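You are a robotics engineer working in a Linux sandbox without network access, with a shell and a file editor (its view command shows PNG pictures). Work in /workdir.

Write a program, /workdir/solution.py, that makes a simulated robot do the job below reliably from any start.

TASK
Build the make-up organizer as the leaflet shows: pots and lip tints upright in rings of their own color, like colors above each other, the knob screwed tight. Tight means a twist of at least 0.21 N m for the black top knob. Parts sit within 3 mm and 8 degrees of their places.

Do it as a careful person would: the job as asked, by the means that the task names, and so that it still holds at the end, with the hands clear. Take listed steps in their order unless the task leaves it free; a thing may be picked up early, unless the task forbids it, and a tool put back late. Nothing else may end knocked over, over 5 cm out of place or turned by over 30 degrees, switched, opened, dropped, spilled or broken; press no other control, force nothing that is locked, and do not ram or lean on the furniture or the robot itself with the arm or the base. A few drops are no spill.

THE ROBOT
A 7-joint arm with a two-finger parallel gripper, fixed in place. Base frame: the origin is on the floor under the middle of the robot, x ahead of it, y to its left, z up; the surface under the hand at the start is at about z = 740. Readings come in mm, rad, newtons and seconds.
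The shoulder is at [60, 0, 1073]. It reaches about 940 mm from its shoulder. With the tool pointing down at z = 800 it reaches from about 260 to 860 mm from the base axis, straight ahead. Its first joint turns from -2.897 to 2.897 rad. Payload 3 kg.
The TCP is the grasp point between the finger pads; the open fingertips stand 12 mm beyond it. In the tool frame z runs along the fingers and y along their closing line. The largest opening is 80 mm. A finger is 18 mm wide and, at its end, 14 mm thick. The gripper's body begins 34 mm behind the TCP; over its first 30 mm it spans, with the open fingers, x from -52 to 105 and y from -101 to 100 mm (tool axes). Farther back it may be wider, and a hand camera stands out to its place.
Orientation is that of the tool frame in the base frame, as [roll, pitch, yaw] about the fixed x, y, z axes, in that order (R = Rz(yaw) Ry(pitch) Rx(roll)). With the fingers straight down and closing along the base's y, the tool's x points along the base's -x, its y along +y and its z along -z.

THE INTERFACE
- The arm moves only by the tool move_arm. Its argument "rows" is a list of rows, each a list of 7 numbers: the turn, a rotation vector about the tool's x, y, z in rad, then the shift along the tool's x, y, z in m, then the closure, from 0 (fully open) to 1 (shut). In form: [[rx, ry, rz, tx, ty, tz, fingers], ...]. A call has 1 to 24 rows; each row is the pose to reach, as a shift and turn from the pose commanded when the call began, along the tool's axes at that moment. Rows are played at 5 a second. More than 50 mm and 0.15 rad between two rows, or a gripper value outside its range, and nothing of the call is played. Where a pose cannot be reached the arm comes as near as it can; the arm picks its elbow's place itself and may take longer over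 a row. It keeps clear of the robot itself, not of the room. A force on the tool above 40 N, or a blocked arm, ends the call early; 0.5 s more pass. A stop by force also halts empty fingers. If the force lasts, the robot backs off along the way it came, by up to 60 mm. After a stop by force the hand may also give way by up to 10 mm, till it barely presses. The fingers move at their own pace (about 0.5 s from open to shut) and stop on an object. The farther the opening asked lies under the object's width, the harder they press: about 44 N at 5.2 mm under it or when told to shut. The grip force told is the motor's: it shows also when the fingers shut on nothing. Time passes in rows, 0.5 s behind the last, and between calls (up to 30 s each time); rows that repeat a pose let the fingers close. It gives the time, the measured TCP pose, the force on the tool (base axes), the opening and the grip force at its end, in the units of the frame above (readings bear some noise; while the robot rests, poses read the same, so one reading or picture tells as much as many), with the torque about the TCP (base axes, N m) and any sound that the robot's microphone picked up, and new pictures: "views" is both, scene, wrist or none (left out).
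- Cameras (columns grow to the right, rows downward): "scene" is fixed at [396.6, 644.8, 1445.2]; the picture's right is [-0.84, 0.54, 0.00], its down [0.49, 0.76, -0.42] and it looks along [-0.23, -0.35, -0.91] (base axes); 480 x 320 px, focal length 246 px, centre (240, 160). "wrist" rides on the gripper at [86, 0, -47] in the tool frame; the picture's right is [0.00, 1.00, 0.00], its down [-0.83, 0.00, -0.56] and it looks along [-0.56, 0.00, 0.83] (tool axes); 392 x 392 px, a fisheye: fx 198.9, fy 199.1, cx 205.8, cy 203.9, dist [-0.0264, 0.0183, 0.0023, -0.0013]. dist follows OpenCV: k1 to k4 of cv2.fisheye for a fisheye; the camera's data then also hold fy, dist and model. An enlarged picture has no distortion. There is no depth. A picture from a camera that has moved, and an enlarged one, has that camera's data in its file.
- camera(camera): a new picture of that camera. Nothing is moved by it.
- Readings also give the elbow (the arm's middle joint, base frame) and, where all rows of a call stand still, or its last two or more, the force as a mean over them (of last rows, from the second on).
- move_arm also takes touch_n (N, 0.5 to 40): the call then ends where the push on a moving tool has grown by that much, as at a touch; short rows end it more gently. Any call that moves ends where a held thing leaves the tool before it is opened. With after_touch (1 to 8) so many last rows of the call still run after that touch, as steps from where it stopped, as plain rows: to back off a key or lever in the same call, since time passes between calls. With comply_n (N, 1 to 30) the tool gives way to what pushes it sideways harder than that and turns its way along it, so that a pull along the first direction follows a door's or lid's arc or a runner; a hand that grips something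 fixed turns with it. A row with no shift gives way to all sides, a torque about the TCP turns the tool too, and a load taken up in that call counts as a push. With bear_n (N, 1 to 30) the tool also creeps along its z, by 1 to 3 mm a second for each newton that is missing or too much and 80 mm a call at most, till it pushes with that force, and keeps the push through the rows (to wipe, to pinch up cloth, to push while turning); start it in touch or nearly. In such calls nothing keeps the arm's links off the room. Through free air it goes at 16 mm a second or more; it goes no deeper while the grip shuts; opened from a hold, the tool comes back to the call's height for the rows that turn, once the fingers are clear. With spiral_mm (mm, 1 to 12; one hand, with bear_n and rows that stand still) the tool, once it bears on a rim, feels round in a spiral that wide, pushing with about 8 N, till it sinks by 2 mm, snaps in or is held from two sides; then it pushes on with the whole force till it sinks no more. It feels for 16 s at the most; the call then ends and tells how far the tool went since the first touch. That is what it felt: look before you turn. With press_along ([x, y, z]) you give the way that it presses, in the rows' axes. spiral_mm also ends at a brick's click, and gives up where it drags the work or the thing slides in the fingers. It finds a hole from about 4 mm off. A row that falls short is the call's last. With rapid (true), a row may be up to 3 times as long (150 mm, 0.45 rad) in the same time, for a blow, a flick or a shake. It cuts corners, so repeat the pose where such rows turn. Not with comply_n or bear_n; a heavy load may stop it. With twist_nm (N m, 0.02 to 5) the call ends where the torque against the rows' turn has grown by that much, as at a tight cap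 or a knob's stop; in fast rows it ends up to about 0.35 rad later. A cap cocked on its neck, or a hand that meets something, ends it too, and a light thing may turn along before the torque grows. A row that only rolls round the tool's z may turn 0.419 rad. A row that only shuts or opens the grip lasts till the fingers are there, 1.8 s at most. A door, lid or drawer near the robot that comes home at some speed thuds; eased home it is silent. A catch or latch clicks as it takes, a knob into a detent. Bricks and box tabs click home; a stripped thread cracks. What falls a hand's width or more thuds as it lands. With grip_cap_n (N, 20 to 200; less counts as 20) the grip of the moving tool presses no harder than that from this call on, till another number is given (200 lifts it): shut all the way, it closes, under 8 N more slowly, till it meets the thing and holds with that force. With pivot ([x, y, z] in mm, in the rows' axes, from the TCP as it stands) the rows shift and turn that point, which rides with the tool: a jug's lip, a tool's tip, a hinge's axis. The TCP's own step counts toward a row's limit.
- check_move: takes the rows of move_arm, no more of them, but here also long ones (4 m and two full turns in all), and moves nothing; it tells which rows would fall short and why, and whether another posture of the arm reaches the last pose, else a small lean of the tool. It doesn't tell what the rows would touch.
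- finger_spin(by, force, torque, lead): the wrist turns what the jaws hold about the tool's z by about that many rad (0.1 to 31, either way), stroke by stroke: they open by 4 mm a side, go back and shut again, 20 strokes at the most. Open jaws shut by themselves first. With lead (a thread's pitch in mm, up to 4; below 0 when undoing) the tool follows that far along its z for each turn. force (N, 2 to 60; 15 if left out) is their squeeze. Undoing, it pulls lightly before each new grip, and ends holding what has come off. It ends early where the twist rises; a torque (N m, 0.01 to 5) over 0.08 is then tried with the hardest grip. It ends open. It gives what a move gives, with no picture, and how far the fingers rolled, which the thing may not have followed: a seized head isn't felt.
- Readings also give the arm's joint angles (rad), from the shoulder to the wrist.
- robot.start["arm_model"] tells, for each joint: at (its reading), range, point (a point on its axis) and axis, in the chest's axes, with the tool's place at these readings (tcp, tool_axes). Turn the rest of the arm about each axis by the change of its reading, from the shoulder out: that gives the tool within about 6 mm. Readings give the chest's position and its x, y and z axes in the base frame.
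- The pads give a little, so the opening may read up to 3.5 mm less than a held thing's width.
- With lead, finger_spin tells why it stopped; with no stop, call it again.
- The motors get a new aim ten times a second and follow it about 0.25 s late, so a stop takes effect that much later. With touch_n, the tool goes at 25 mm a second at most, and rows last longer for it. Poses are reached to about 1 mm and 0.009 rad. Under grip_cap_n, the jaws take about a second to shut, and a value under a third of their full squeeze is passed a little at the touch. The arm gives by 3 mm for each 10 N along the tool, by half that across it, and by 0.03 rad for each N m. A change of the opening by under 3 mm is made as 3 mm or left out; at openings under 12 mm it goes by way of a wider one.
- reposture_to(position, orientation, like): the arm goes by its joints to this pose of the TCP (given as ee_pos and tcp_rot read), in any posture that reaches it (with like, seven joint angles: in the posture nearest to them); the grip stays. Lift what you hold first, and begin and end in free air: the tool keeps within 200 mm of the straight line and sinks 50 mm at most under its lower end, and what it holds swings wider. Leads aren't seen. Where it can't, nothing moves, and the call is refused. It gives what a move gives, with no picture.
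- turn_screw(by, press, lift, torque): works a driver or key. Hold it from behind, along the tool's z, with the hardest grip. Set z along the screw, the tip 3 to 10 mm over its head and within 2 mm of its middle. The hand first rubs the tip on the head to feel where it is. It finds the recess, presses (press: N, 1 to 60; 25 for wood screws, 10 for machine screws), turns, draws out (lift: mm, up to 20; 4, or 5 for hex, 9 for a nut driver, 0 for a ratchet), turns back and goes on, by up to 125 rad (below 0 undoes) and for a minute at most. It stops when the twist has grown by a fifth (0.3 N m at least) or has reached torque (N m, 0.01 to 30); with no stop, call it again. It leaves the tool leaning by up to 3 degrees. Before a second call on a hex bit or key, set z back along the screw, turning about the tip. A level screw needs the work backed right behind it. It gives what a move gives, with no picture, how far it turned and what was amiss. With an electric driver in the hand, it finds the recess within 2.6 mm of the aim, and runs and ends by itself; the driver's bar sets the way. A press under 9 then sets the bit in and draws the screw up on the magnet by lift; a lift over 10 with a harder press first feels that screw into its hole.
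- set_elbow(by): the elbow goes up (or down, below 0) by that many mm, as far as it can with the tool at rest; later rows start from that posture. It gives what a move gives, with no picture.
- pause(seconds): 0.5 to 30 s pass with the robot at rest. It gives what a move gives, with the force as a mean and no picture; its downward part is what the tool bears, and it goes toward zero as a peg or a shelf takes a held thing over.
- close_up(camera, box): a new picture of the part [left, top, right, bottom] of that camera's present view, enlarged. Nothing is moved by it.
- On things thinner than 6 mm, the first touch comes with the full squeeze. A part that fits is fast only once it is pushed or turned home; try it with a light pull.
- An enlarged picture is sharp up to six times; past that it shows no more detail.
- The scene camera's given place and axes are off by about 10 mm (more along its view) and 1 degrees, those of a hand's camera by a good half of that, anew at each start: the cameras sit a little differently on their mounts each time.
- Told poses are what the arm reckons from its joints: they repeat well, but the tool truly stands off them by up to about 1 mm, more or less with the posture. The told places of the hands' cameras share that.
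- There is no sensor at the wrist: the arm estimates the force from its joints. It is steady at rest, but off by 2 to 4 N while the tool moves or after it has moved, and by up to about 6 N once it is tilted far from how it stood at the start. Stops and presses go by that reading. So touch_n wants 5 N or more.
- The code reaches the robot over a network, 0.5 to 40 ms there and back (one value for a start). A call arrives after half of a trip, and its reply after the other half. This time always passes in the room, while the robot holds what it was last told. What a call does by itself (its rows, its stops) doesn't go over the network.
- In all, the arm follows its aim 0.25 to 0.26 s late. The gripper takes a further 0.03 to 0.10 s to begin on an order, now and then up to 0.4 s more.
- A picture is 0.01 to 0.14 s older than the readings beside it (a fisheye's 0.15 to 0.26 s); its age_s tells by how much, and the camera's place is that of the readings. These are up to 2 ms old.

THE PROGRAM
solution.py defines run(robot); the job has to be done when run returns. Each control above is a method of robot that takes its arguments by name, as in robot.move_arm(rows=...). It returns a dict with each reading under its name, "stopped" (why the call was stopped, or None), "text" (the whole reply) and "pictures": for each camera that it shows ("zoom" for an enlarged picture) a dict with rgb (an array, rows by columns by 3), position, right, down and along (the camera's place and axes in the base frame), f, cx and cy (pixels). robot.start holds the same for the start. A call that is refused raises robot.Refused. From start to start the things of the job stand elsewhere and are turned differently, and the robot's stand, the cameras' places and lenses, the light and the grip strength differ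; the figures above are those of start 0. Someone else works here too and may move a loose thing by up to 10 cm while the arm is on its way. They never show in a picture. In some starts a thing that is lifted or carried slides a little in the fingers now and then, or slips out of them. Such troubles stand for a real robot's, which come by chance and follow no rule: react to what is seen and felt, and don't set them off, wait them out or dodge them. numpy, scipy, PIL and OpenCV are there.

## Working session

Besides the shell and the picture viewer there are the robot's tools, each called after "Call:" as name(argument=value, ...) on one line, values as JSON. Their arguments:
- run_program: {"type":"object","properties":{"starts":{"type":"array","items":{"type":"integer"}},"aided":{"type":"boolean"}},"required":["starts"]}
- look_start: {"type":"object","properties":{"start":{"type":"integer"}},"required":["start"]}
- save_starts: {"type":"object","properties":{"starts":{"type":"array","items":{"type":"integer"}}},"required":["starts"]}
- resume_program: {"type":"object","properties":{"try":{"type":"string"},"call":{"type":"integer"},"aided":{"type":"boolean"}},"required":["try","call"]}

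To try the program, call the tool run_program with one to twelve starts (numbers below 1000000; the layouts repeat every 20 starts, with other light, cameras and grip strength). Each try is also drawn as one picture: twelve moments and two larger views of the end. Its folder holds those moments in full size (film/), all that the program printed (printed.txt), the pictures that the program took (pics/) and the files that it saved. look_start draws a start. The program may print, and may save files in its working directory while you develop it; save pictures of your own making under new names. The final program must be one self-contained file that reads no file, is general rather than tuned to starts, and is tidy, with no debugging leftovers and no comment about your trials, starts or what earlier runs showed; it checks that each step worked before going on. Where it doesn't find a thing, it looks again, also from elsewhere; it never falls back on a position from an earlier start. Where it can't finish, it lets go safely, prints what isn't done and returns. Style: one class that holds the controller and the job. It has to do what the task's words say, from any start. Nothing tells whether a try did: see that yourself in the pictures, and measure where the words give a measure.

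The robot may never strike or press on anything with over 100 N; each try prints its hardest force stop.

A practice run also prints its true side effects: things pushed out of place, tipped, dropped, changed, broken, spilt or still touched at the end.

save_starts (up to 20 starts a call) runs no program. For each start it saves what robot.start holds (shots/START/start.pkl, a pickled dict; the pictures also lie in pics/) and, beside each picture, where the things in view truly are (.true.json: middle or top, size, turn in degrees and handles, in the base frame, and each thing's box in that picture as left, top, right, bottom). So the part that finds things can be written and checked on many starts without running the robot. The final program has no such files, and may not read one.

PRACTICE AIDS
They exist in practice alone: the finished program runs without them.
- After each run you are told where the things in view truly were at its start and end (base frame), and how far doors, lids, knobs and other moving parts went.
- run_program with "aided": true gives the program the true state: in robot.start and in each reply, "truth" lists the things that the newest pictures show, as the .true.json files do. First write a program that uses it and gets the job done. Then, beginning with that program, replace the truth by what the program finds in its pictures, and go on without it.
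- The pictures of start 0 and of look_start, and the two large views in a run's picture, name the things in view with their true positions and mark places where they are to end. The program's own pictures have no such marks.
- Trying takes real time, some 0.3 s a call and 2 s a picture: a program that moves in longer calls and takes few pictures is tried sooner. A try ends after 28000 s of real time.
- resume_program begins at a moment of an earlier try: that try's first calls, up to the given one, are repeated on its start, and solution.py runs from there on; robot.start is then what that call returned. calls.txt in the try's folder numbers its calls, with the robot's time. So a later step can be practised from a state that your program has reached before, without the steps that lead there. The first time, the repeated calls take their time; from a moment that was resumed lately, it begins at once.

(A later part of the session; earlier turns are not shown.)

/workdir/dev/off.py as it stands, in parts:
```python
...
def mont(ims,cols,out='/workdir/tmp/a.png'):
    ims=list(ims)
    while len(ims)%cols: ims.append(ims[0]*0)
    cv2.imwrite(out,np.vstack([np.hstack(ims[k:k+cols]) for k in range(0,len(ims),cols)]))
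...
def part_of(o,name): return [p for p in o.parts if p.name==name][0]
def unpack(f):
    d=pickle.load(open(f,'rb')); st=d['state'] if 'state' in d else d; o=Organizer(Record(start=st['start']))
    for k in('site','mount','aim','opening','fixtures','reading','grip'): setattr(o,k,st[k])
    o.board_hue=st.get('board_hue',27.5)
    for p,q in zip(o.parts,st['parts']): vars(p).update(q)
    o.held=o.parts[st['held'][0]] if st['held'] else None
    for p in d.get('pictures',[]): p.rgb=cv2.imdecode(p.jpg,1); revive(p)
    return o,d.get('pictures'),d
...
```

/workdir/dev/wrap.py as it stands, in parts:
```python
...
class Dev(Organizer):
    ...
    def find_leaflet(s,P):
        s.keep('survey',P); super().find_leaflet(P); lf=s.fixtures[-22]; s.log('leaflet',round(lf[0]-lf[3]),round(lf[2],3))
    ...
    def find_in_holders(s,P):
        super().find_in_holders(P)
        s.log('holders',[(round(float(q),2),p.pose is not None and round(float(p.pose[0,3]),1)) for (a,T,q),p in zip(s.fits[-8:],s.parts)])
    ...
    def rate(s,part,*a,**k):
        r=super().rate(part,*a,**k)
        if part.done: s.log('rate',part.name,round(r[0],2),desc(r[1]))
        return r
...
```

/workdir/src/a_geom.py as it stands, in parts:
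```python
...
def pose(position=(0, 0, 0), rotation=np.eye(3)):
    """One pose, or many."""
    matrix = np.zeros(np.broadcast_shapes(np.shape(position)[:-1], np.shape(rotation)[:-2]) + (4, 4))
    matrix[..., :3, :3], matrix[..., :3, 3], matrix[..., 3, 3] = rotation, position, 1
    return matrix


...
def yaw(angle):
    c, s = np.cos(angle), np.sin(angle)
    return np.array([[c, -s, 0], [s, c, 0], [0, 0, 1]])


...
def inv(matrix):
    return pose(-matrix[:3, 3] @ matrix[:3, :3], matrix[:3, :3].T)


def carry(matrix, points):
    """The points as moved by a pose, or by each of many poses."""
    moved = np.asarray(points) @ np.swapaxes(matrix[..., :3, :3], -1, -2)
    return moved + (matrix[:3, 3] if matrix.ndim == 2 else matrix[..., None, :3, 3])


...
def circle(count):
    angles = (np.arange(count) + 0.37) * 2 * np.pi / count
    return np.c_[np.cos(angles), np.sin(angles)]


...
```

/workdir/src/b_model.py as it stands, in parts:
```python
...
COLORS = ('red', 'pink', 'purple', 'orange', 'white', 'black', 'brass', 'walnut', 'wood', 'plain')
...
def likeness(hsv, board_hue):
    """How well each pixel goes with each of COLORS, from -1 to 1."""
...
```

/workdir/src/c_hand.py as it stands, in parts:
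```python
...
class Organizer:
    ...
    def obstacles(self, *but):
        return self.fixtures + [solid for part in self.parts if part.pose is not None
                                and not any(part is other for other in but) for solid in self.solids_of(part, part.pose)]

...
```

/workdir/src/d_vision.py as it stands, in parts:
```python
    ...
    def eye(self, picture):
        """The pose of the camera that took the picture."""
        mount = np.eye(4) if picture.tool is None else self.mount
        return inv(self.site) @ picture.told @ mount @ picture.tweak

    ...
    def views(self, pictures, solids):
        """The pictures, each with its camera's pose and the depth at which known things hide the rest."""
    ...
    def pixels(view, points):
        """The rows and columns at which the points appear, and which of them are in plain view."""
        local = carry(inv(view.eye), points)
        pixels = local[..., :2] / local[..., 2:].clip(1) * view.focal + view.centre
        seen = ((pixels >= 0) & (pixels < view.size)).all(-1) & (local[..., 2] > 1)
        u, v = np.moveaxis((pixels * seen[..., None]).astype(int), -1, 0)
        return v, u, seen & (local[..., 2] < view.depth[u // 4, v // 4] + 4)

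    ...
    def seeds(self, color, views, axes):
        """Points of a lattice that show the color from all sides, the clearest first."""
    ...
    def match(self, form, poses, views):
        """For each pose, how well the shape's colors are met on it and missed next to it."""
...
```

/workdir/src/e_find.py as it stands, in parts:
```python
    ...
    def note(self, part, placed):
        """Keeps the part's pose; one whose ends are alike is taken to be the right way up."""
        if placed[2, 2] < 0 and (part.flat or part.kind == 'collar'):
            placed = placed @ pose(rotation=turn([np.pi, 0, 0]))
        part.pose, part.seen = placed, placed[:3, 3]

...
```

```bash
cd /workdir && cat dev/show.py dev/off.py dev/ed.py; cat tmp/t6.py
```

```text
# show.py run call call ... : saved pictures with the fitted outlines
exec(open('/workdir/dev/off.py').read())
run=glob.glob(f'/workdir/runs/{sys.argv[1]}*')[0]; ims=[]
for n in sys.argv[2:]:
    for f in sorted(glob.glob(f'{run}/{int(n):04d}_*.pkl')):
        if 'state' in f: continue
        o,P,d=unpack(f); part=part_of(o,d['part']) if 'part' in d else None
        for p in P[:3]: ims.append(outline(o,p,[(part.shape,d.get('expected'),(255,0,255),[]),(part.shape,d['result'][1],(0,255,0),[])],text=f.split('/')[-1]))
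mont(ims,min(len(ims),3 if len(ims)<10 else 4))
import pickle,sys,glob,time
sys.path.insert(0,'/workdir')
exec(''.join(open(f).read() for f in sorted(glob.glob('/workdir/src/*.py'))))
np.set_printoptions(precision=2,suppress=True,linewidth=170)
def load(i,calibrated=True):
    S,st,B=pickle.load(open(f'/workdir/data/s{i}.pkl','rb')); o=Organizer(Record(start=st)); P={}
    for p in S:
        if p['box'] is None: continue
        q=o.develop(p); q.tool=p['T']; q.opening=80; q.rgb=p['rgb']; P[p['name']]=q
    o.set_site(B); o.fixtures=BOARD_SOLIDS+BASE_SOLIDS
    if calibrated:
        o.quality=o.calibrate([P[n] for n in('a_0','b_0','c_0','d_0')])
    return o,P,st,B
def draw(o,p,items,solids=(),sc=2,reach=1.5,rgb=None):
    im=cv2.resize((p.rgb if rgb is None else rgb)[:,:,::-1],None,fx=sc,fy=sc,interpolation=cv2.INTER_CUBIC); E=inv(o.eye(p))
    for form,T in items:
        e=o.measure(p,form,T,reach,solids)
        for X,col in((e.points,(0,255,0)),(e.points+e.across*e.miss[:,None],(255,255,0))):
            c=carry(E,X); u=(c[:,:2]/c[:,2:]*p.focal+p.centre)*sc
            for a,b in u.astype(int): cv2.circle(im,(a,b),1 if col[0]==0 else 0,col,-1)
    return im
def mont(ims,cols,out='/workdir/tmp/a.png'):
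    ims=list(ims)
    while len(ims)%cols: ims.append(ims[0]*0)
    cv2.imwrite(out,np.vstack([np.hstack(ims[k:k+cols]) for k in range(0,len(ims),cols)]))
def revive(p):
    rgb=p.rgb.astype(np.float32)/255
    p.lab=cv2.GaussianBlur(cv2.cvtColor(rgb,cv2.COLOR_RGB2Lab),(0,0),0.7); p.hsv=cv2.cvtColor(cv2.GaussianBlur(rgb,(0,0),0.9),cv2.COLOR_RGB2HSV); return p
def blank(site,mount):
    o=Organizer(Record(start=pickle.load(open('/workdir/data/s0.pkl','rb'))[1])); o.set_site(site); o.mount=mount; o.fixtures=BOARD_SOLIDS+BASE_SOLIDS; return o
def part_of(o,name): return [p for p in o.parts if p.name==name][0]
def unpack(f):
    d=pickle.load(open(f,'rb')); st=d['state'] if 'state' in d else d; o=Organizer(Record(start=st['start']))
    for k in('site','mount','aim','opening','fixtures','reading','grip'): setattr(o,k,st[k])
    o.board_hue=st.get('board_hue',27.5)
    for p,q in zip(o.parts,st['parts']): vars(p).update(q)
    o.held=o.parts[st['held'][0]] if st['held'] else None
    for p in d.get('pictures',[]): p.rgb=cv2.imdecode(p.jpg,1); revive(p)
    return o,d.get('pictures'),d
def outline(o,p,items,sc=1.3,text=''):
    im=cv2.resize(p.rgb[:,:,::-1],None,fx=sc,fy=sc,interpolation=cv2.INTER_CUBIC); E=inv(o.eye(p)); p=o.views([p],[])[0]
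    for form,T,col,solids in items:
        if T is None: continue
        e=o.measure(p,form,T,8,solids); c=carry(E,e.points); u=(c[:,:2]/c[:,2:]*p.focal+p.centre)*sc
        for a,b in u.astype(int): cv2.circle(im,(a,b),1,col,-1)
    cv2.putText(im,text,(3,14),0,.5,(0,255,255)); return im
def sub(p,a,b,n=1):
    s=open(p).read(); assert s.count(a)>=1,(p,a); open(p,'w').write(s.replace(a,b) if n==0 else s.replace(a,b,n))
def span(p,a,b,new):
    s=open(p).read(); i=s.index(a); j=s.index(b,i); open(p,'w').write(s[:i]+new+s[j:])
A,B,C,D,E,F,G=['/workdir/src/'+n+'.py' for n in('a_geom','b_model','c_hand','d_vision','e_find','f_plan','g_job')]; W='/workdir/dev/wrap.py'
exec(open('/workdir/dev/off.py').read())
o,P,st,B=load(0,False); o.fixtures=o.fixtures+o.leaflet(208,0); o.reachable=lambda *a:True; o.aim=pose((0,0,200),downward(0))
for k,p in enumerate(o.parts[:8]): o.note(p,pose((*HOLDERS[p.kind][k%4],p.size[2]/2)))
Y=turn([0,-np.pi/2,0])
for n,T in {'red pot':pose((-197,-250,8),Y),'purple pot':pose((-35,-185,16)),'pink pot':pose((-130,-160,16)),'orange pot':pose((0,-310,4)),'tier':pose((82,-189,11),yaw(.5)),'brass collar':pose((172,0,-1),turn([np.pi/2,0,0])),'black knob':pose((178,-75,0),turn([np.pi,0,0])),'red tint':pose((-178,-143,23)),'pink tint':pose((-214,-96,-2.5),Y),'purple tint':pose((-175,-44,23)),'orange tint':pose((-151,125,35))}.items(): o.note(part_of(o,n),T)
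def lh(T): return f'lean {np.arcsin(T[2,0]):.2f} head {np.degrees(np.arctan2(-T[0,1],T[1,1])):.0f}'
for p,SS in [(p,STANCES[1:]) for p in o.parts if p.pose[2,2]<.8]+[(p,STANCES) for p in o.parts]:
    for it in range(5):
        for stance in SS:
            if stance=='place' and p.pose[2,2]<.8: continue
            t=time.time(); g=o.plan(p,stance)
            if g: break
            print(p.name,stance,'none',round(time.time()-t,1))
        if not g: break
        r,T=o.berth(p,g,stance); print(p.name,stance,f'{g.risk:.1f} {r:.1f} w{g.width}',inv(g.pose)[:3,3],lh(p.pose@g.pose),'->',lh(T),(T@inv(g.pose))[:3,3],(T@inv(g.pose))[:3,2],round(time.time()-t,1))
        N=T@inv(g.pose)
        if stance=='stand': N=pose((*N[:2,3],p.size[2]/2+TABLE*(abs(N[1,3])>275)))
        if stance=='lie': N=pose((*N[:2,3],p.size[0]/2+TABLE*(abs(N[1,3])>275)),swing(N[:3,2],unit(N[:3,2]*(1,1,0)))@N[:3,:3])
        o.note(p,N)
        if stance=='stand' and len(SS)==3: break
        if stance=='place': p.done=True; break
```

```bash
cd /workdir && sed -n 1,32p runs/021_start0/log.txt | cut -c1-200 | sed 's/  */ /g'; python dev/show.py 021 90
```

```text
 14 t20 calibrate 0.77 [427.67 426.74 751.29] [ 4.54 -0.9 2.43]
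 24 t34 calibrate 0.8 [427.79 426.66 751.68] [ 5.14 -0.68 2.16]
 79 t121 leaflet 206 -0.04
 79 t121 holders [(0.56, 65.1), (0.56, 64.9), (0.52, 64.8), (0.53, 64.8), (0.61, -90.3), (0.59, -90.2), (0.57, -90.4), (0.57, -90.5)]
 79 t121 locate tier 0.4 [ 81.1 -189.8 10.8] ax[ 0. -0. 1.] yaw89.9 4.6s
 90 t157 locate tier 0.55 [ 81.3 -190. 10.6] ax[ 0. -0. 1.] yaw90.0 0.9s
 90 t157 locate red pot 0.54 [237.4 456.7 79.4] ax[-0.79 -0.61 -0.04] yaw-52.4 6.1s
 90 t157 locate purple pot 0.75 [ -30.9 -181.6 16.1] ax[ 0. -0. 1.] yaw-167.8 3.8s
 90 t157 locate pink pot 0.82 [-118.8 -144.6 16.1] ax[ 0. -0. 1.] yaw46.1 3.6s
 90 t157 locate orange pot 0 None 12.7s
 90 t157 locate red tint 0.72 [-179.7 -144.5 23.2] ax[ 0. -0. 1.] yaw-100.1 4.0s
 90 t157 locate purple tint 0.83 [-174.7 -44.9 23.3] ax[-0. -0. 1.] yaw68.5 3.8s
 90 t157 locate pink tint 0.7 [-215. -97.8 -2.3] ax[-1. -0.01 -0. ] yaw-89.4 4.0s
 90 t157 locate orange tint 0.71 [-152.2 125. 35.5] ax[0. 0. 1.] yaw-3.5 4.1s
 90 t157 locate black knob 0.54 [151.6 101.7 11.6] ax[-0. -0. 1.] yaw96.7 8.5s
 90 t157 locate brass collar 0.69 [128.2 -0.1 7.4] ax[ 0. -0. 1.] yaw-20.6 4.7s
 [137 reposture] [1.164, 0.307, 0.056, 1.831, -0.028, 0.956, -3.089]
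 [150 reposture] [0.939, 0.326, 0.01, 1.775, 0.021, 1.089, 0.546]
 [164 reposture] [1.401, 0.71, 0.052, 1.19, -0.049, 1.197, -2.864]
 [173 reposture] [0.089, 0.293, 0.035, 1.883, 0.4, 0.829, 1.833]
 181 t358 locate orange pot 0.45 [ -0.9 -308.2 3.9] ax[-0. -0. 1.] yaw-44.6 8.2s
 192 t383 locate orange pot 0.64 [ -0.8 -307.7 3.7] ax[-0. -0. 1.] yaw-79.8 0.7s
 193 t383 PLAN walnut rail place risk 6.9 w5 at [-41. -0. 15.] lean 0.00 head 180 1.4s
 197 t399 confirm walnut rail ok sup 0.70 match -0.01 d [0. 0. 0.] 1
 [203 reposture] [1.025, 0.483, 0.049, 1.548, -0.031, 1.114, -2.845]
 205 t414 gauge sup 0.80 d [-0.3 -0.3 -0.6] [-1. -3. 2.] wide 0.81 [-0.4 -0.3 -0.6] [-1. -4. 2.] TRUE[ 1.7 -0. 0.2] tilt 0/0
 205 t414 hover place [ 0. 81. 29.] lean -0.00 head 180
 205 t414 align sup 0.72 [0.9 0.3 1. ] [0. 0. 1.]
 206 t416 settle 1 [ 0.3 -0. -0.4] [-1. 0. 4.]
 207 t418 height [ 0. -0. 27.6] F [-1.9 -1.2 0.2] M [ 0.19 -0.28 0.09]
 208 t419 insert MISSED
 210 t421 gauge sup 0.80 d [-0.2 -0.2 -0.4] [-1. -3. 2.] wide 0.79 [-0.3 -0.3 -0.4] [-1. -4. 1.] TRUE[ 1.2 0.5 -0.3] tilt 0/0
```

View /workdir/tmp/a.png

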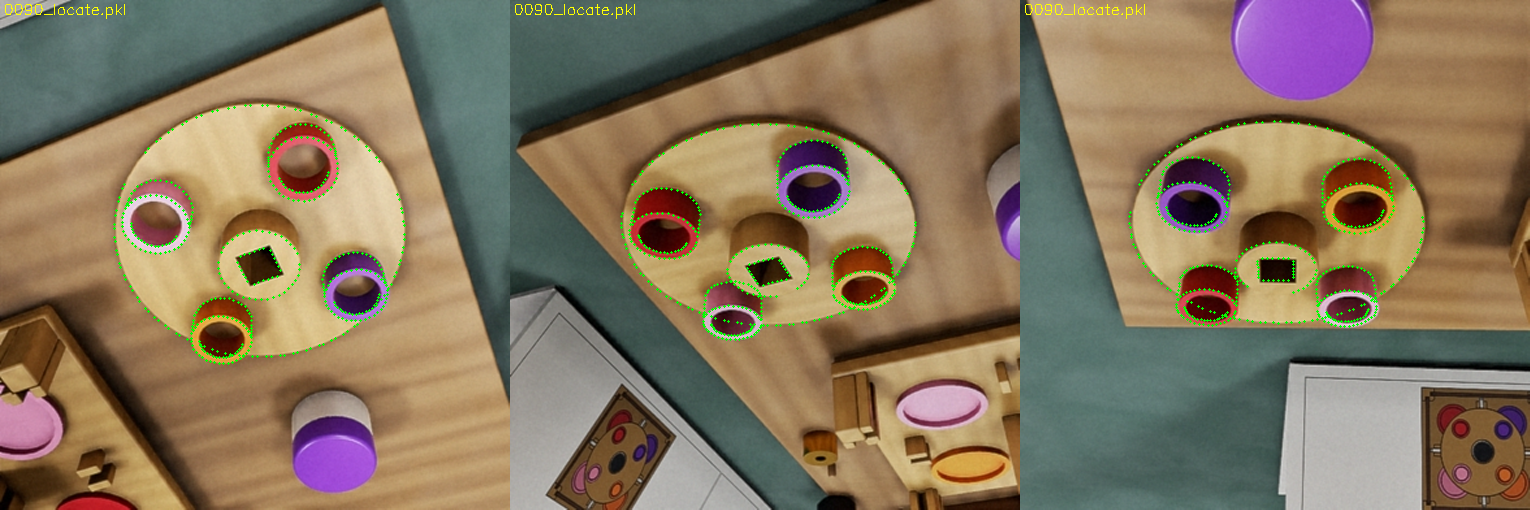

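```bash
cd /workdir && cat > tmp/s1.py <<'E'
exec(open('/workdir/dev/off.py').read())
o,P,d=unpack(glob.glob(f'/workdir/runs/{sys.argv[1]}*/*_survey.pkl')[0])
ims=[]
for k,p in enumerate(P):
    im=cv2.resize(p.rgb[:,:,::-1],(300,300)); E=inv(o.eye(p))
    for X,col in(((237.4,456.7,79.4),(0,255,0)),((-138,-319,4),(255,255,0)),((0,-308,4),(255,0,255))):
        c=carry(E,np.array(X)); u=(c[:2]/c[2]*p.focal+p.centre)*300/p.size
        if c[2]>0 and abs(u).max()<2000: cv2.circle(im,tuple(u.astype(int)),14,col,1)
    cv2.putText(im,str(k),(3,14),0,.5,(0,255,255)); ims.append(im)
mont(ims,6)
E
python tmp/s1.py 021
```

```text
(no output)
```

View /workdir/tmp/a.png

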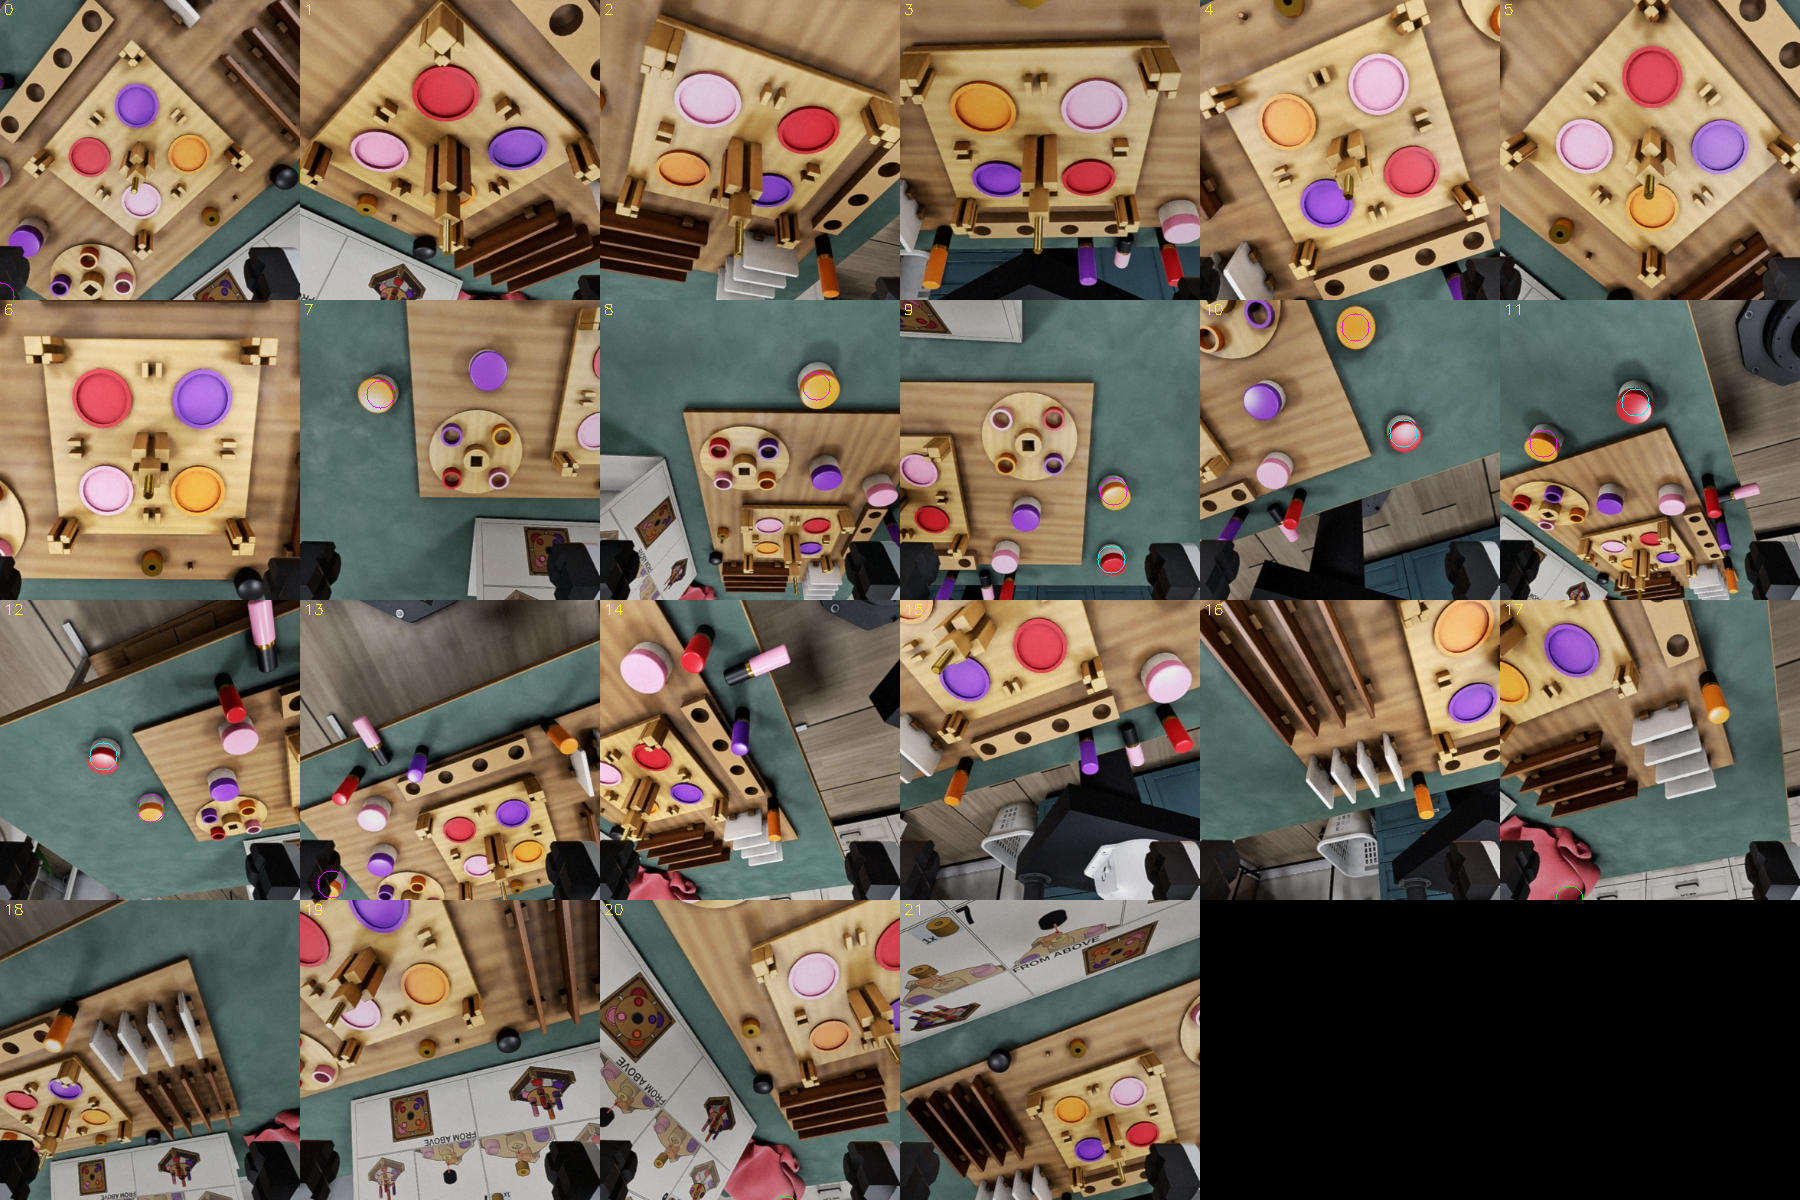

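```bash
cd /workdir && cat tmp/v11.py; cat > tmp/s2.py <<'E'
exec(open('/workdir/dev/off.py').read())
o,P,d=unpack(glob.glob(f'/workdir/runs/{sys.argv[1]}*/*_survey.pkl')[0])
o.find_leaflet(P); o.find_in_holders(P); o.note(o.tier,pose((81.3,-190,10.6),yaw(np.pi/2)))
for n,T in(('red pot',pose((-138,-319,4))),('orange pot',pose((-.8,-307.7,4)))):
    part=part_of(o,n); solids=o.obstacles(part); V=o.views(P,solids)
    S=o.seeds(part.color,V,[np.arange(a,b,6) for a,b in zip((-260,-520,-6),(230,480,130))]); print(n,len(S)); print(S[:30].astype(int).tolist())
    print(o.match(part.shape,T[None],V),o.rate(part,T,V,solids))
    for k,v in enumerate(V):
        vv,u,seen=o.pixels(v,carry(T,[(0,0,16),(10,0,16),(0,10,16),(-10,0,16),(0,-10,16)]))
        if seen.any(): print(k,v.hsv[vv,u].round(2).tolist()[:3],v.likeness[vv,u,COLORS.index(part.color)],o.match(part.shape,T[None],[v]))
E
python tmp/s2.py 021 | cut -c1-420
```

```text
exec(open('/workdir/dev/off.py').read())
o,P,d=unpack('/workdir/runs/016_start0/0079_survey.pkl'); o.fixtures=BOARD_SOLIDS+BASE_SOLIDS+o.leaflet(175,0); o.calibrate(P[:7])
o.find_leaflet(P); o.find_in_holders(P)
for p in o.parts[:8]: print(p.pose[:3,3], round(o.match(p.shape,p.pose[None],o.views(P,o.obstacles(p)))[0],2),end=' ')
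for part in sorted(o.parts[8:],key=lambda p:-p.size.prod()):
    t=time.time(); s,T=o.locate(part,P,(-260,-520,-6),(230,480,130)); print('\n',part.name,round(s,2),None if T is None else (T[:3,3],T[:3,2]),round(time.time()-t,1),end='')
    if s>.4: o.note(part,T)
red pot 34
[[-176, -142, 36], [-44, -46, 24], [196, 344, -6], [-140, -322, -6], [124, 320, 126], [-128, -322, 18], [202, 356, 30], [154, 362, 108], [178, 392, 96], [142, 344, 114], [226, 452, 72], [76, 284, 102], [220, 440, -6], [202, 422, 24], [214, 464, 6], [-170, -382, 126], [166, 308, 48], [190, 404, 6], [-248, -148, 126], [226, 422, 12], [226, 254, 72], [214, -94, 18], [172, 260, 72], [226, 290, 54], [226, 122, 24], [148, 
[0.34] (np.float64(0.5134209900043367), array([[   0.98,    0.19,   -0.  , -137.9 ],
       [  -0.19,    0.98,   -0.  , -319.2 ],
       [   0.  ,    0.  ,    1.  ,    3.84],
       [   0.  ,    0.  ,    0.  ,    1.  ]]))
9 [[355.7799987792969, 0.7699999809265137, 0.8500000238418579], [355.4700012207031, 0.75, 0.8500000238418579], [355.739990234375, 0.7699999809265137, 0.8399999737739563]] [1. 1. 1. 1. 1.] [0.64]
10 [[346.4100036621094, 0.23000000417232513, 0.8600000143051147], [336.3599853515625, 0.09000000357627869, 0.8500000238418579], [351.1199951171875, 0.4300000071525574, 0.8500000238418579]] [ 0.16  0.1  -1.   -0.19  0.09] [0.06]
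11 [[353.5299987792969, 0.5400000214576721, 0.8399999737739563], [356.0299987792969, 0.7400000095367432, 0.8199999928474426], [351.6600036621094, 0.38999998569488525, 0.8700000047683716]] [-0.1   1.   -0.87  0.2   1.  ] [0.27]
12 [[351.989990234375, 0.46000000834465027, 0.8999999761581421], [354.9599914550781, 0.6299999952316284, 0.8999999761581421], [350.9700012207031, 0.28999999165534973, 0.8999999761581421]] [-0.77  0.69  0.1  -0.03  0.8 ] [0.25]
orange pot 26
[[-152, 122, 42], [124, 2, 6], [40, 32, 24], [46, 56, 18], [4, -310, -6], [88, -82, 24], [88, 80, 24], [4, -4, 66], [-74, -76, 30], [-14, 8, 30], [10, 8, 36], [124, 8, 126], [-128, 92, 6], [-74, 74, 24], [-20, -88, 6], [10, -10, 30], [-56, -88, 6], [34, -382, 126], [40, -376, 126], [88, -52, 6], [46, -154, 18], [70, -184, 12], [-122, 242, 6], [-92, -184, 108], [-122, 188, 0], [88, -28, 6]]
[0.22] (np.float64(0.47609998928572145), array([[   1.  ,    0.03,    0.  ,   -1.1 ],
       [  -0.03,    1.  ,    0.  , -308.58],
       [  -0.  ,   -0.  ,    1.  ,    3.88],
       [   0.  ,    0.  ,    0.  ,    1.  ]]))
7 [[38.849998474121094, 0.18000000715255737, 0.8100000023841858], [62.16999816894531, 0.029999999329447746, 0.8100000023841858], [39.61000061035156, 0.4000000059604645, 0.8100000023841858]] [-0.83 -0.78 -0.98 -1.   -0.79] [-0.4]
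8 [[42.310001373291016, 0.6399999856948853, 0.8600000143051147], [40.310001373291016, 0.4300000071525574, 0.8600000143051147], [40.939998626708984, 0.6299999952316284, 0.8700000047683716]] [ 0.55 -1.    0.42  1.    0.89] [0.3]
9 [[41.630001068115234, 0.49000000953674316, 0.8399999737739563], [40.099998474121094, 0.2800000011920929, 0.8500000238418579], [40.349998474121094, 0.3499999940395355, 0.8399999737739563]] [-1.   -0.05 -0.48  0.02 -0.14] [-0.2]
10 [[38.7599983215332, 0.75, 0.8500000238418579], [37.470001220703125, 0.7300000190734863, 0.8500000238418579], [38.93000030517578, 0.75, 0.8600000143051147]] [1.   1.   1.   0.74 1.  ] [0.38]
11 [[39.310001373291016, 0.800000011920929, 0.8799999952316284], [40.06999969482422, 0.7799999713897705, 0.8899999856948853], [39.33000183105469, 0.800000011920929, 0.8799999952316284]] [1. 1. 1. 1. 1.] [0.73]
12 [[43.709999084472656, 0.5899999737739563, 0.8999999761581421], [43.90999984741211, 0.5699999928474426, 0.8999999761581421], [42.08000183105469, 0.44999998807907104, 0.8999999761581421]] [ 0.36  0.12 -1.    0.14  0.72] [0.32]
```

```bash
cd /workdir && nproc; grep -h "gauge" runs/021_start0/log.txt runs/020*/log.txt | sed 's/  */ /g' | sed 's/wide.*TRUE/TRUE/' | cut -c1-120 | awk 'NR<=44'; cat > tmp/s3.py <<'E'
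exec(open('/workdir/dev/off.py').read())
ims=[]
for f in sys.argv[1:]:
    o,P,d=unpack(glob.glob(f'/workdir/runs/{f}')[0]); part=part_of(o,d['part']); p=P[0]; T=d['result'][1]
    E=inv(o.eye(p)); cam=carry(inv(T),o.eye(p)[:3,3]); sx=np.sign(cam[0]); L,H=part.size[0]/2,part.size[2]/2
    pts=np.array([(sx*x,y,z) for x,z in((L-1.7,H),(L,H-1.7),(L,1.7-H),(L-1.7,-H)) for y in(-2.5,2.5)])
    c=carry(E@T,pts); u=c[:,:2]/c[:,2:]*p.focal+p.centre; m=u.mean(0); r=max(np.ptp(u,axis=0).max()*.75,20); sc=450/(2*r)
    M=np.array([[sc,0,225-sc*(m[0]-.5)],[0,sc,225-sc*(m[1]-.5)]]); im=cv2.warpAffine((255*(p.rgb[:,:,::-1]/255.)**.6).astype(np.uint8),M,(450,450),flags=cv2.INTER_CUBIC)
    for a in (u-m)*sc+225: cv2.circle(im,tuple(a.round().astype(int)),2,(0,255,0),-1)
    ims.append(im)
mont(ims,min(4,len(ims)))
E
python tmp/s3.py '021*/0205_gauge.pkl' '021*/0241_gauge.pkl' '021*/0234_confirm.pkl' '021*/0248_confirm.pkl' '021*/0321_gauge.pkl' '021*/0315_confirm.pkl' "$(ls runs/020*/*gauge.pkl | head -1 | cut -d/ -f2-)" "$(ls runs/020*/*confirm.pkl | head -1 | cut -d/ -f2-)"
```

```text
2
 205 t414 gauge sup 0.80 d [-0.3 -0.3 -0.6] [-1. -3. 2.] TRUE[ 1.7 -0. 0.2] tilt 0/0
 210 t421 gauge sup 0.80 d [-0.2 -0.2 -0.4] [-1. -3. 2.] TRUE[ 1.2 0.5 -0.3] tilt 0/0
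 217 t430 gauge sup 0.81 d [-0.3 -0.4 -0.4] [-2. -0. 3.] TRUE[ 0.8 -0. 0.2] tilt 0/0
 224 t440 gauge sup 0.80 d [-0.2 -0.4 -0.4] [ 0. -1. 2.] TRUE[ 1.6 -0.2 -0.4] tilt 0/0
 241 t466 gauge sup 0.77 d [-0.7 -0.5 -1. ] [-3. -1. 3.] TRUE[ 0.5 -0.3 -0.4] tilt 1/0
 260 t497 gauge sup 0.76 d [-0.3 -0.5 -0.9] [-0. -2. 3.] TRUE[ 1.6 0.1 -1. ] tilt 1/0
 268 t510 gauge sup 0.81 d [-0.4 -0.4 -0.8] [-2. -3. 2.] TRUE[ 1.2 0.4 -0.3] tilt 1/0
 273 t517 gauge sup 0.79 d [-0.4 -0.1 -1. ] [-1. -4. 3.] TRUE[ 1. 0.1 -0.7] tilt 1/0
 280 t527 gauge sup 0.81 d [-0.4 -0.3 -0.8] [-2. -3. 2.] TRUE[ 1.4 -0.4 -0.6] tilt 1/0
 300 t562 gauge SLID sup 0.42 d [ 0.8 -0.3 4.6] [-1. 79. 2.] TRUE[ 1.3 -0.8 -1.1] tilt 5/4
 302 t564 gauge sup 0.84 d [ 0.1 0.3 -0. ] [-1. -1. -0.] TRUE[ 1.3 -0.7 -0.3] tilt 0/0
 321 t595 gauge sup 0.79 d [-0.2 -0.1 -0.3] [ 1. -2. 2.] TRUE[ 0.7 -0.1 -0.9] tilt 0/1
 338 t626 gauge sup 0.82 d [-0.2 -0. -0.5] [-3. -1. 2.] TRUE[ 0.6 -0.4 -0.3] tilt 1/1
 356 t656 gauge sup 0.80 d [ 0. -0.2 -0.4] [-1. -1. 1.] TRUE[ 1.1 -0.7 0.5] tilt 0/0
 374 t694 gauge sup 0.74 d [-0.2 -0.2 -0.7] [-2. -3. 1.] TRUE[ 0.6 0.2 -0.5] tilt 0/0
 394 t730 gauge sup 0.78 d [-0. -0. -0.3] [-1. -2. 0.] TRUE[-0.4 0. 0.6] tilt 1/0
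 444 t824 gauge sup 0.80 d [-0. 0.1 0.1] [ 1. -0. -0.] TRUE[-1.1 -0.2 0.6] tilt 0/0
 470 t875 gauge sup 0.81 d [-0.3 0.3 -0.3] [ 0. -1. 0.] TRUE[-0.8 -0.2 1. ] tilt 0/0
 493 t914 gauge sup 0.73 d [ 0.2 -0.2 -0.2] [ 1. -3. -0.] TRUE[ 0.3 -0.4 0.8] tilt 0/0
 513 t945 gauge sup 0.81 d [ 0.5 -0.1 -0.3] [-2. -1. -1.] TRUE[-1.3 -0. 1.2] tilt 0/0
 136 t230 gauge sup 0.76 d [-0.5 -0.1 -0.1] [ 1. 1. -3.] TRUE[-0.6 0.6 -0.1] tilt 0/0
 157 t263 gauge sup 0.79 d [-0.3 -0.3 -0. ] [-1. -3. -2.] TRUE[-0.6 0.3 -0. ] tilt 0/0
 177 t296 gauge sup 0.81 d [-0.3 0.4 -0. ] [ 1. -3. -1.] TRUE[ 0.3 -1.2 0.1] tilt 0/0
 197 t332 gauge sup 0.84 d [ 0.1 -0.1 0.4] [ 0. -4. -3.] TRUE[ 0.4 -0.4 -0.1] tilt 0/0
 217 t361 gauge sup 0.78 d [-0.2 0.1 -0.1] [ 1. -2. 0.] TRUE[ 1.4 0.7 -0.4] tilt 0/0
 240 t398 gauge sup 0.82 d [0. 0.1 0.4] [-1. -3. 1.] TRUE[ 1. -0.7 -0.4] tilt 0/0
 263 t439 gauge sup 0.74 d [-0.1 -0.4 0.1] [ 7. -3. -3.] TRUE[-0.8 0.2 -0. ] tilt 1/1
 284 t479 gauge sup 0.77 d [ 0.1 0.1 -0.2] [-1. -0. 0.] TRUE[-0.9 -0.2 0.3] tilt 0/0
 307 t520 gauge sup 0.75 d [0.4 0. 0.1] [ 0. -2. -0.] TRUE[-0.3 -0.8 0.3] tilt 0/0
 327 t557 gauge sup 0.83 d [ 0.2 -0.2 0.1] [ 0. 0. -0.] TRUE[-0.5 0.7 -0. ] tilt 0/0
 347 t588 gauge sup 0.78 d [-0.1 0.1 -0. ] [-1. -1. 0.] TRUE[-1.1 -0.7 -0.3] tilt 0/0
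 370 t625 gauge sup 0.38 d [ 0.2 -0.1 0.3] [-0. 0. 0.] TRUE[-0.7 -0.5 0.7] tilt 0/0
 387 t652 gauge sup 0.62 d [ 0. 0.4 -0.3] [-3. 0. -5.] TRUE[ 0.3 -1.1 0. ] tilt 0/0
 408 t685 gauge sup 0.83 d [ 0.2 -0.5 -0.1] [-1. -1. 0.] TRUE[-0.7 0.3 -0.8] tilt 0/0
 430 t723 gauge sup 0.48 d [ 0.4 0.4 -0.1] [-0. -0. -0.] TRUE[-0.8 -1. 45.2] tilt 0/0
 455 t934 gauge sup 0.61 d [-0.1 0.5 0.6] [-1. -2. -0.] TRUE[-0.8 -1.2 0. ] tilt 0/0
 471 t961 gauge sup 0.68 d [-0.6 0.5 0.3] [-2. -3. -0.] wide 0.70 [-1.1 0.4 0.5] [ -2. -20. -0.] 
 492 t996 gauge sup 0.67 d [ 0.1 0.7 -0.2] [ 0. -2. -0.] TRUE[ 0.7 -0. 0.5] tilt 0/0
```

View /workdir/tmp/a.png

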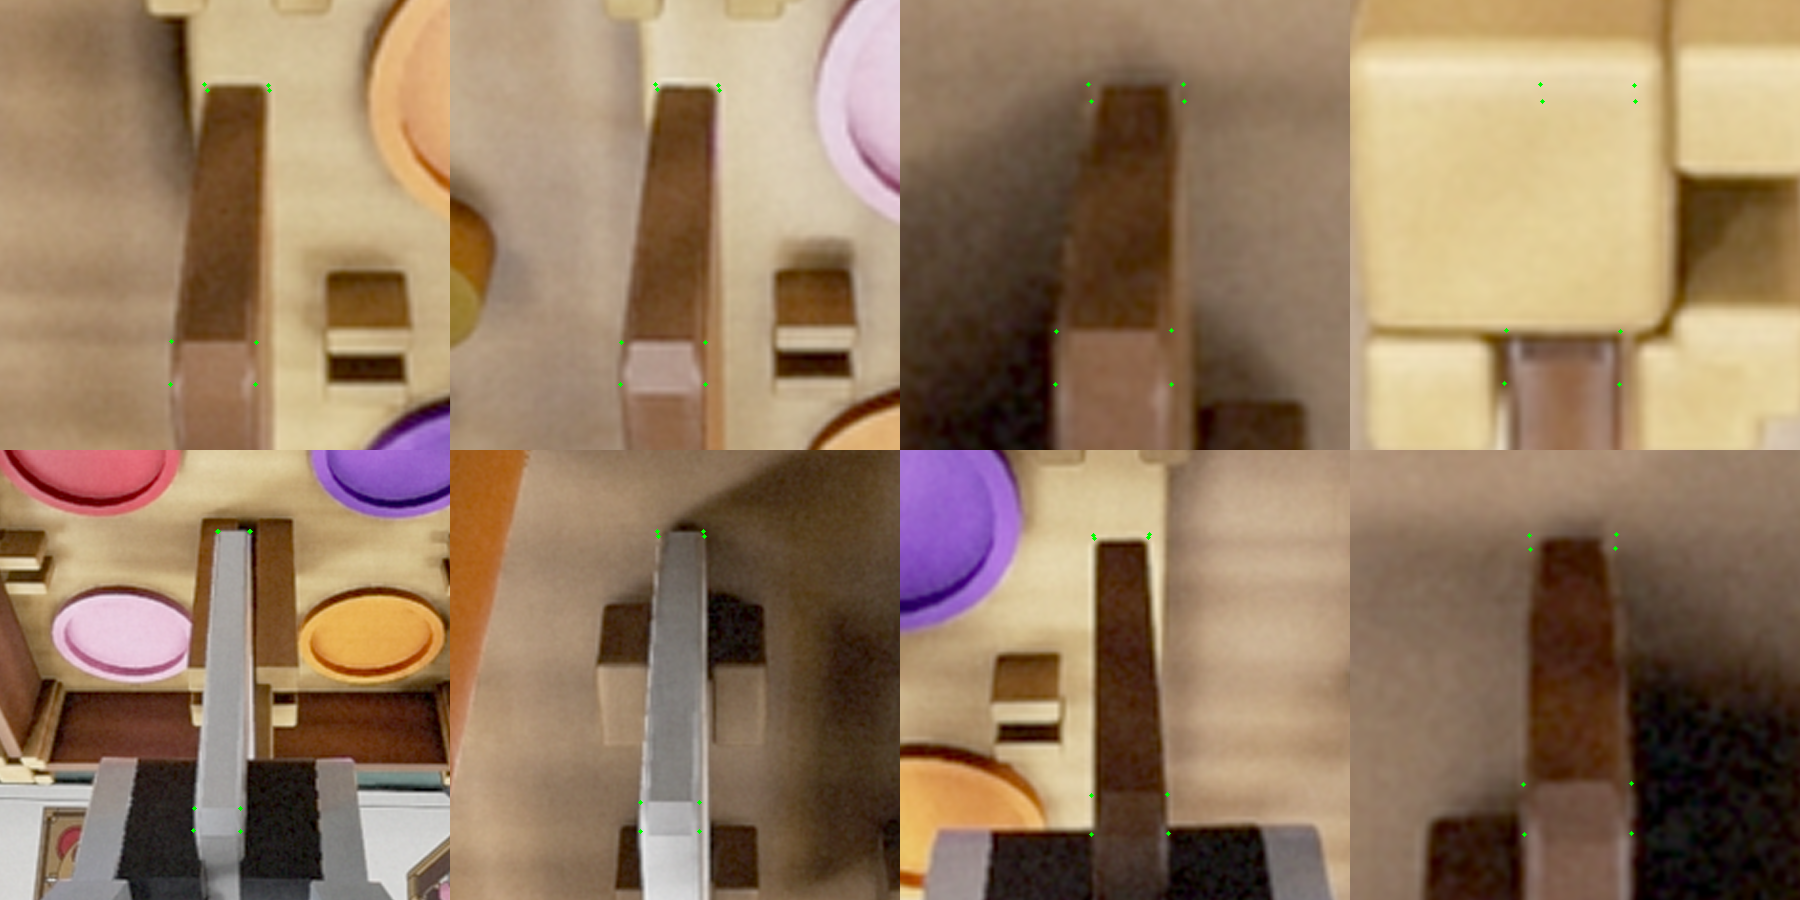

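```bash
cd /workdir && sed -n '/^ 38[2-9] /,/^ 50[0-3] /p' runs/021_start0/log.txt | cut -c1-170 | sed 's/  */ /g'; grep -n "finger_spin\|thread" runs/020*/log.txt | cut -c1-420; grep -n "finger_spin" runs/020*/calls.txt | head
```

```text
 384 t706 PLAN purple pot place risk 6.2 w40 at [ 0.9 0. 16.2] lean -0.14 head 90 3.9s
 386 t714 confirm purple pot ok sup 0.86 match 0.71 d [1.1 0.3 0. ] -2
 394 t730 gauge sup 0.78 d [-0. -0. -0.3] [-1. -2. 0.] wide 0.79 [-0.2 -0. -0.1] [-1. -8. 0.] TRUE[-0.4 0. 0.6] tilt 1/0
 394 t730 hover place [-42. 42. 30.] lean -0.14 head -45
 394 t730 align sup 0.59 [0.1 0.9 0.4] [0. 0. 0.]
 397 t735 settle 3 [-0.4 0.4 -0.2] [-1. 5. -5.]
 398 t736 height [0.5 0.9 0.7] F [-1.3 -0.1 1.5] M [0.06 0.01 0.14]
 401 t739 confirm purple pot ok sup 0.62 match 0.05 d [0.6 1. 0. ] 4
 401 t739 == delivered purple pot place True 
 402 t739 PLAN pink pot place risk 6.2 w40 at [ 1.7 -0. 14.9] lean -0.14 head 150 2.9s
 407 t756 confirm pink pot ok sup 0.86 match 0.82 d [1.5 0.5 0. ] 6
 [412 move_arm] stopped in row 12: the held thing left the tool; the commanded pose is now the measured one | None | 
 412 t764 !! TROUBLE RuntimeError('the pink pot slipped out of the fingers')
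 422 t779 locate pink pot 0.83 [ -86.6 -224. 15.8] ax[ 0. -0. 1.] yaw10.7 0.5s
 431 t791 locate pink pot 0.8 [ -86. -223.6 15.7] ax[ 0. -0. 1.] yaw-10.6 0.5s
 432 t791 PLAN pink pot place risk 5.9 w40 at [ 1.7 -0. 14.9] lean -0.14 head -45 3.3s
 436 t807 confirm pink pot ok sup 0.85 match 0.80 d [0.5 1. 0. ] -1
 [442 reposture] [0.45, -0.096, -0.01, 2.382, -0.101, 0.728, 0.513]
 444 t824 gauge sup 0.80 d [-0. 0.1 0.1] [ 1. -0. -0.] wide 0.80 [-0.1 0.1 0.2] [ 1. -2. -0.] TRUE[-1.1 -0.2 0.6] tilt 0/0
 444 t824 hover stand [ -87. -225. 16.] lean -0.13 head -60
 457 t844 locate pink pot 0.8 [ -87.4 -225.5 15.7] ax[-0. -0. 1.] yaw-179.1 0.6s
 457 t844 == delivered pink pot place False [ -87.4 -225.5 15.7] ax[-0. -0. 1.] yaw-179.1
 458 t844 PLAN pink pot place risk 5.9 w40 at [ 1.7 0. 14.9] lean -0.14 head -75 3.4s
 462 t859 confirm pink pot ok sup 0.86 match 0.81 d [0.3 0.7 0. ] 1
 [468 reposture] [0.539, -0.079, -0.089, 2.344, -0.18, 0.805, 1.091]
 470 t875 gauge sup 0.81 d [-0.3 0.3 -0.3] [ 0. -1. 0.] wide 0.81 [-0.6 0.3 -0.1] [ 0. -6. 0.] TRUE[-0.8 -0.2 1. ] tilt 0/0
 470 t875 hover stand [ -87. -225. 16.] lean -0.14 head -60
 483 t895 locate pink pot 0.76 [ -87.3 -225.5 15.6] ax[-0. 0. 1.] yaw-171.3 0.6s
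 483 t895 == delivered pink pot place False [ -87.3 -225.5 15.6] ax[-0. 0. 1.] yaw-171.3
 484 t895 PLAN pink pot place risk 5.9 w40 at [ 1.7 -0. 14.9] lean -0.14 head 150 3.1s
 487 t904 confirm pink pot ok sup 0.85 match 0.81 d [ 0.7 -0.3 0. ] -6
 493 t914 gauge sup 0.73 d [ 0.2 -0.2 -0.2] [ 1. -3. -0.] wide 0.73 [ 0.3 -0.2 -0.4] [ 1. -12. -0.] TRUE[ 0.3 -0.4 0.8] tilt 0/0
 493 t914 hover place [ 42. -42. 30.] lean -0.14 head 135
 493 t914 align sup 0.68 [ 0.1 -0.1 0.5] [ 0. -0. 1.]
 496 t919 settle 3 [-0. -0.5 0.6] [3. 5. 3.]
 497 t920 height [ 0.3 -0.5 0.4] F [-2.5 1. 7.1] M [-0.1 -0.03 0.01]
 500 t924 confirm pink pot ok sup 0.65 match 0.54 d [-0.1 -0.2 0. ] 3
134:   [437 finger_spin] None | None | t: 804.4
144:   [438 finger_spin] None | None | t: 869.3
154:   [439 finger_spin] the twist at the wrist rose to the torque asked for | None | t: 905.6
437:437 804.4 s finger_spin
438:438 869.3 s finger_spin
439:439 905.6 s finger_spin
```

```bash
cd /workdir && sed -n 150,168p runs/020*/log.txt | cut -c1-300; grep -rn "rolled" runs/*/log.txt runs/*/printed.txt | head -5 | cut -c1-400; cat runs/021_start0/printed.txt; ls runs data
```

```text
opening: 46.1
finger_force: 0.1
joint angles: [1.836, 0.38, -0.845, 2.316, 0.548, 0.62, 2.068]
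elbow: 
   [439 finger_spin] the twist at the wrist rose to the torque asked for | None | t: 905.6
ee_pos: [355.9, 427.6, 870.6]
tcp_rot: [3.124, -0.021, 2.833]
wrist_force: [-0.5, 3.7, 0.7]
mean force: [-0.63, 3.73, 0.67]
torque: [-0.36, 0.02, 0.17]
opening: 45.4
finger_force: 0.0
joint angles: [1.36, 0.269, -0.384, 2.334, 0.236, 0.56, 1.098]
elbo
 443 t909 confirm black knob ok sup 0.57 match 0.20 d [-0.5  0.6 -0. ] 3
 443 t909 == delivered black knob place True 
 444 t909 PLAN red tint place risk 4.8 w19 at [-0.5  0.  13.2] lean 0.14 head 90 3.8s
 448 t923 confirm red tint ok sup 0.82 match 0.52 d [ 0.  -1.9 -0. ] 0
 455 t934 gauge  sup 0.61 d [-0.1  0.5  0.6] [-1. -2. -0.] wide 0.61 [-0.4  0.5  0.7] [-1. -5. -0.]  TRUE[-0.8 -1.2  0. ] tilt 0/0
runs/012_start0/printed.txt:24:fingers rolled: 12.008
runs/012_start0/printed.txt:39:fingers rolled: 12.008
runs/012_start0/printed.txt:54:fingers rolled: 12.008
runs/013_start0/printed.txt:3:['fingers rolled: 6.283', 'strokes: 4'] None
runs/013_start0/printed.txt:6:['fingers rolled: 6.283', 'strokes: 4'] None
Trying again: the pink pot slipped out of the fingers.
Stopping: the red pot cannot be gripped.
Not done: red pot, tier, brass collar, black knob, red tint, purple tint, pink tint, orange tint.
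calls 520 sim 955s wall 1206s in calls 1055s; missed 6 slid 1 fail 0
data:
s0.pkl
s1.pkl
s10.pkl
s11.pkl
s12.pkl
s13.pkl
s14.pkl
s15.pkl
s16.pkl
s17.pkl
s18.pkl
s19.pkl
s2.pkl
s3.pkl
s4.pkl
s5.pkl
s6.pkl
s7.pkl
s8.pkl
s9.pkl

runs:
002_start6
003_start0
004_start0
005_start0
006_start0
006_start1
006_start2
006_start3
006_start4
006_start5
006_start6
006_start7
006_start8
006_start9
007_start10
007_start11
007_start12
007_start13
007_start14
007_start15
007_start16
007_start17
007_start18
007_start19
008_start0
009_start0
010_start0
011_start0
012_start0
013_start0
014_start0
015_start0
016_start0
017_start0
017_start1
017_start2
017_start20
017_start5
017_start9
018_start0
018_start2
018_start9
019_start1
020_start1
021_start0
```

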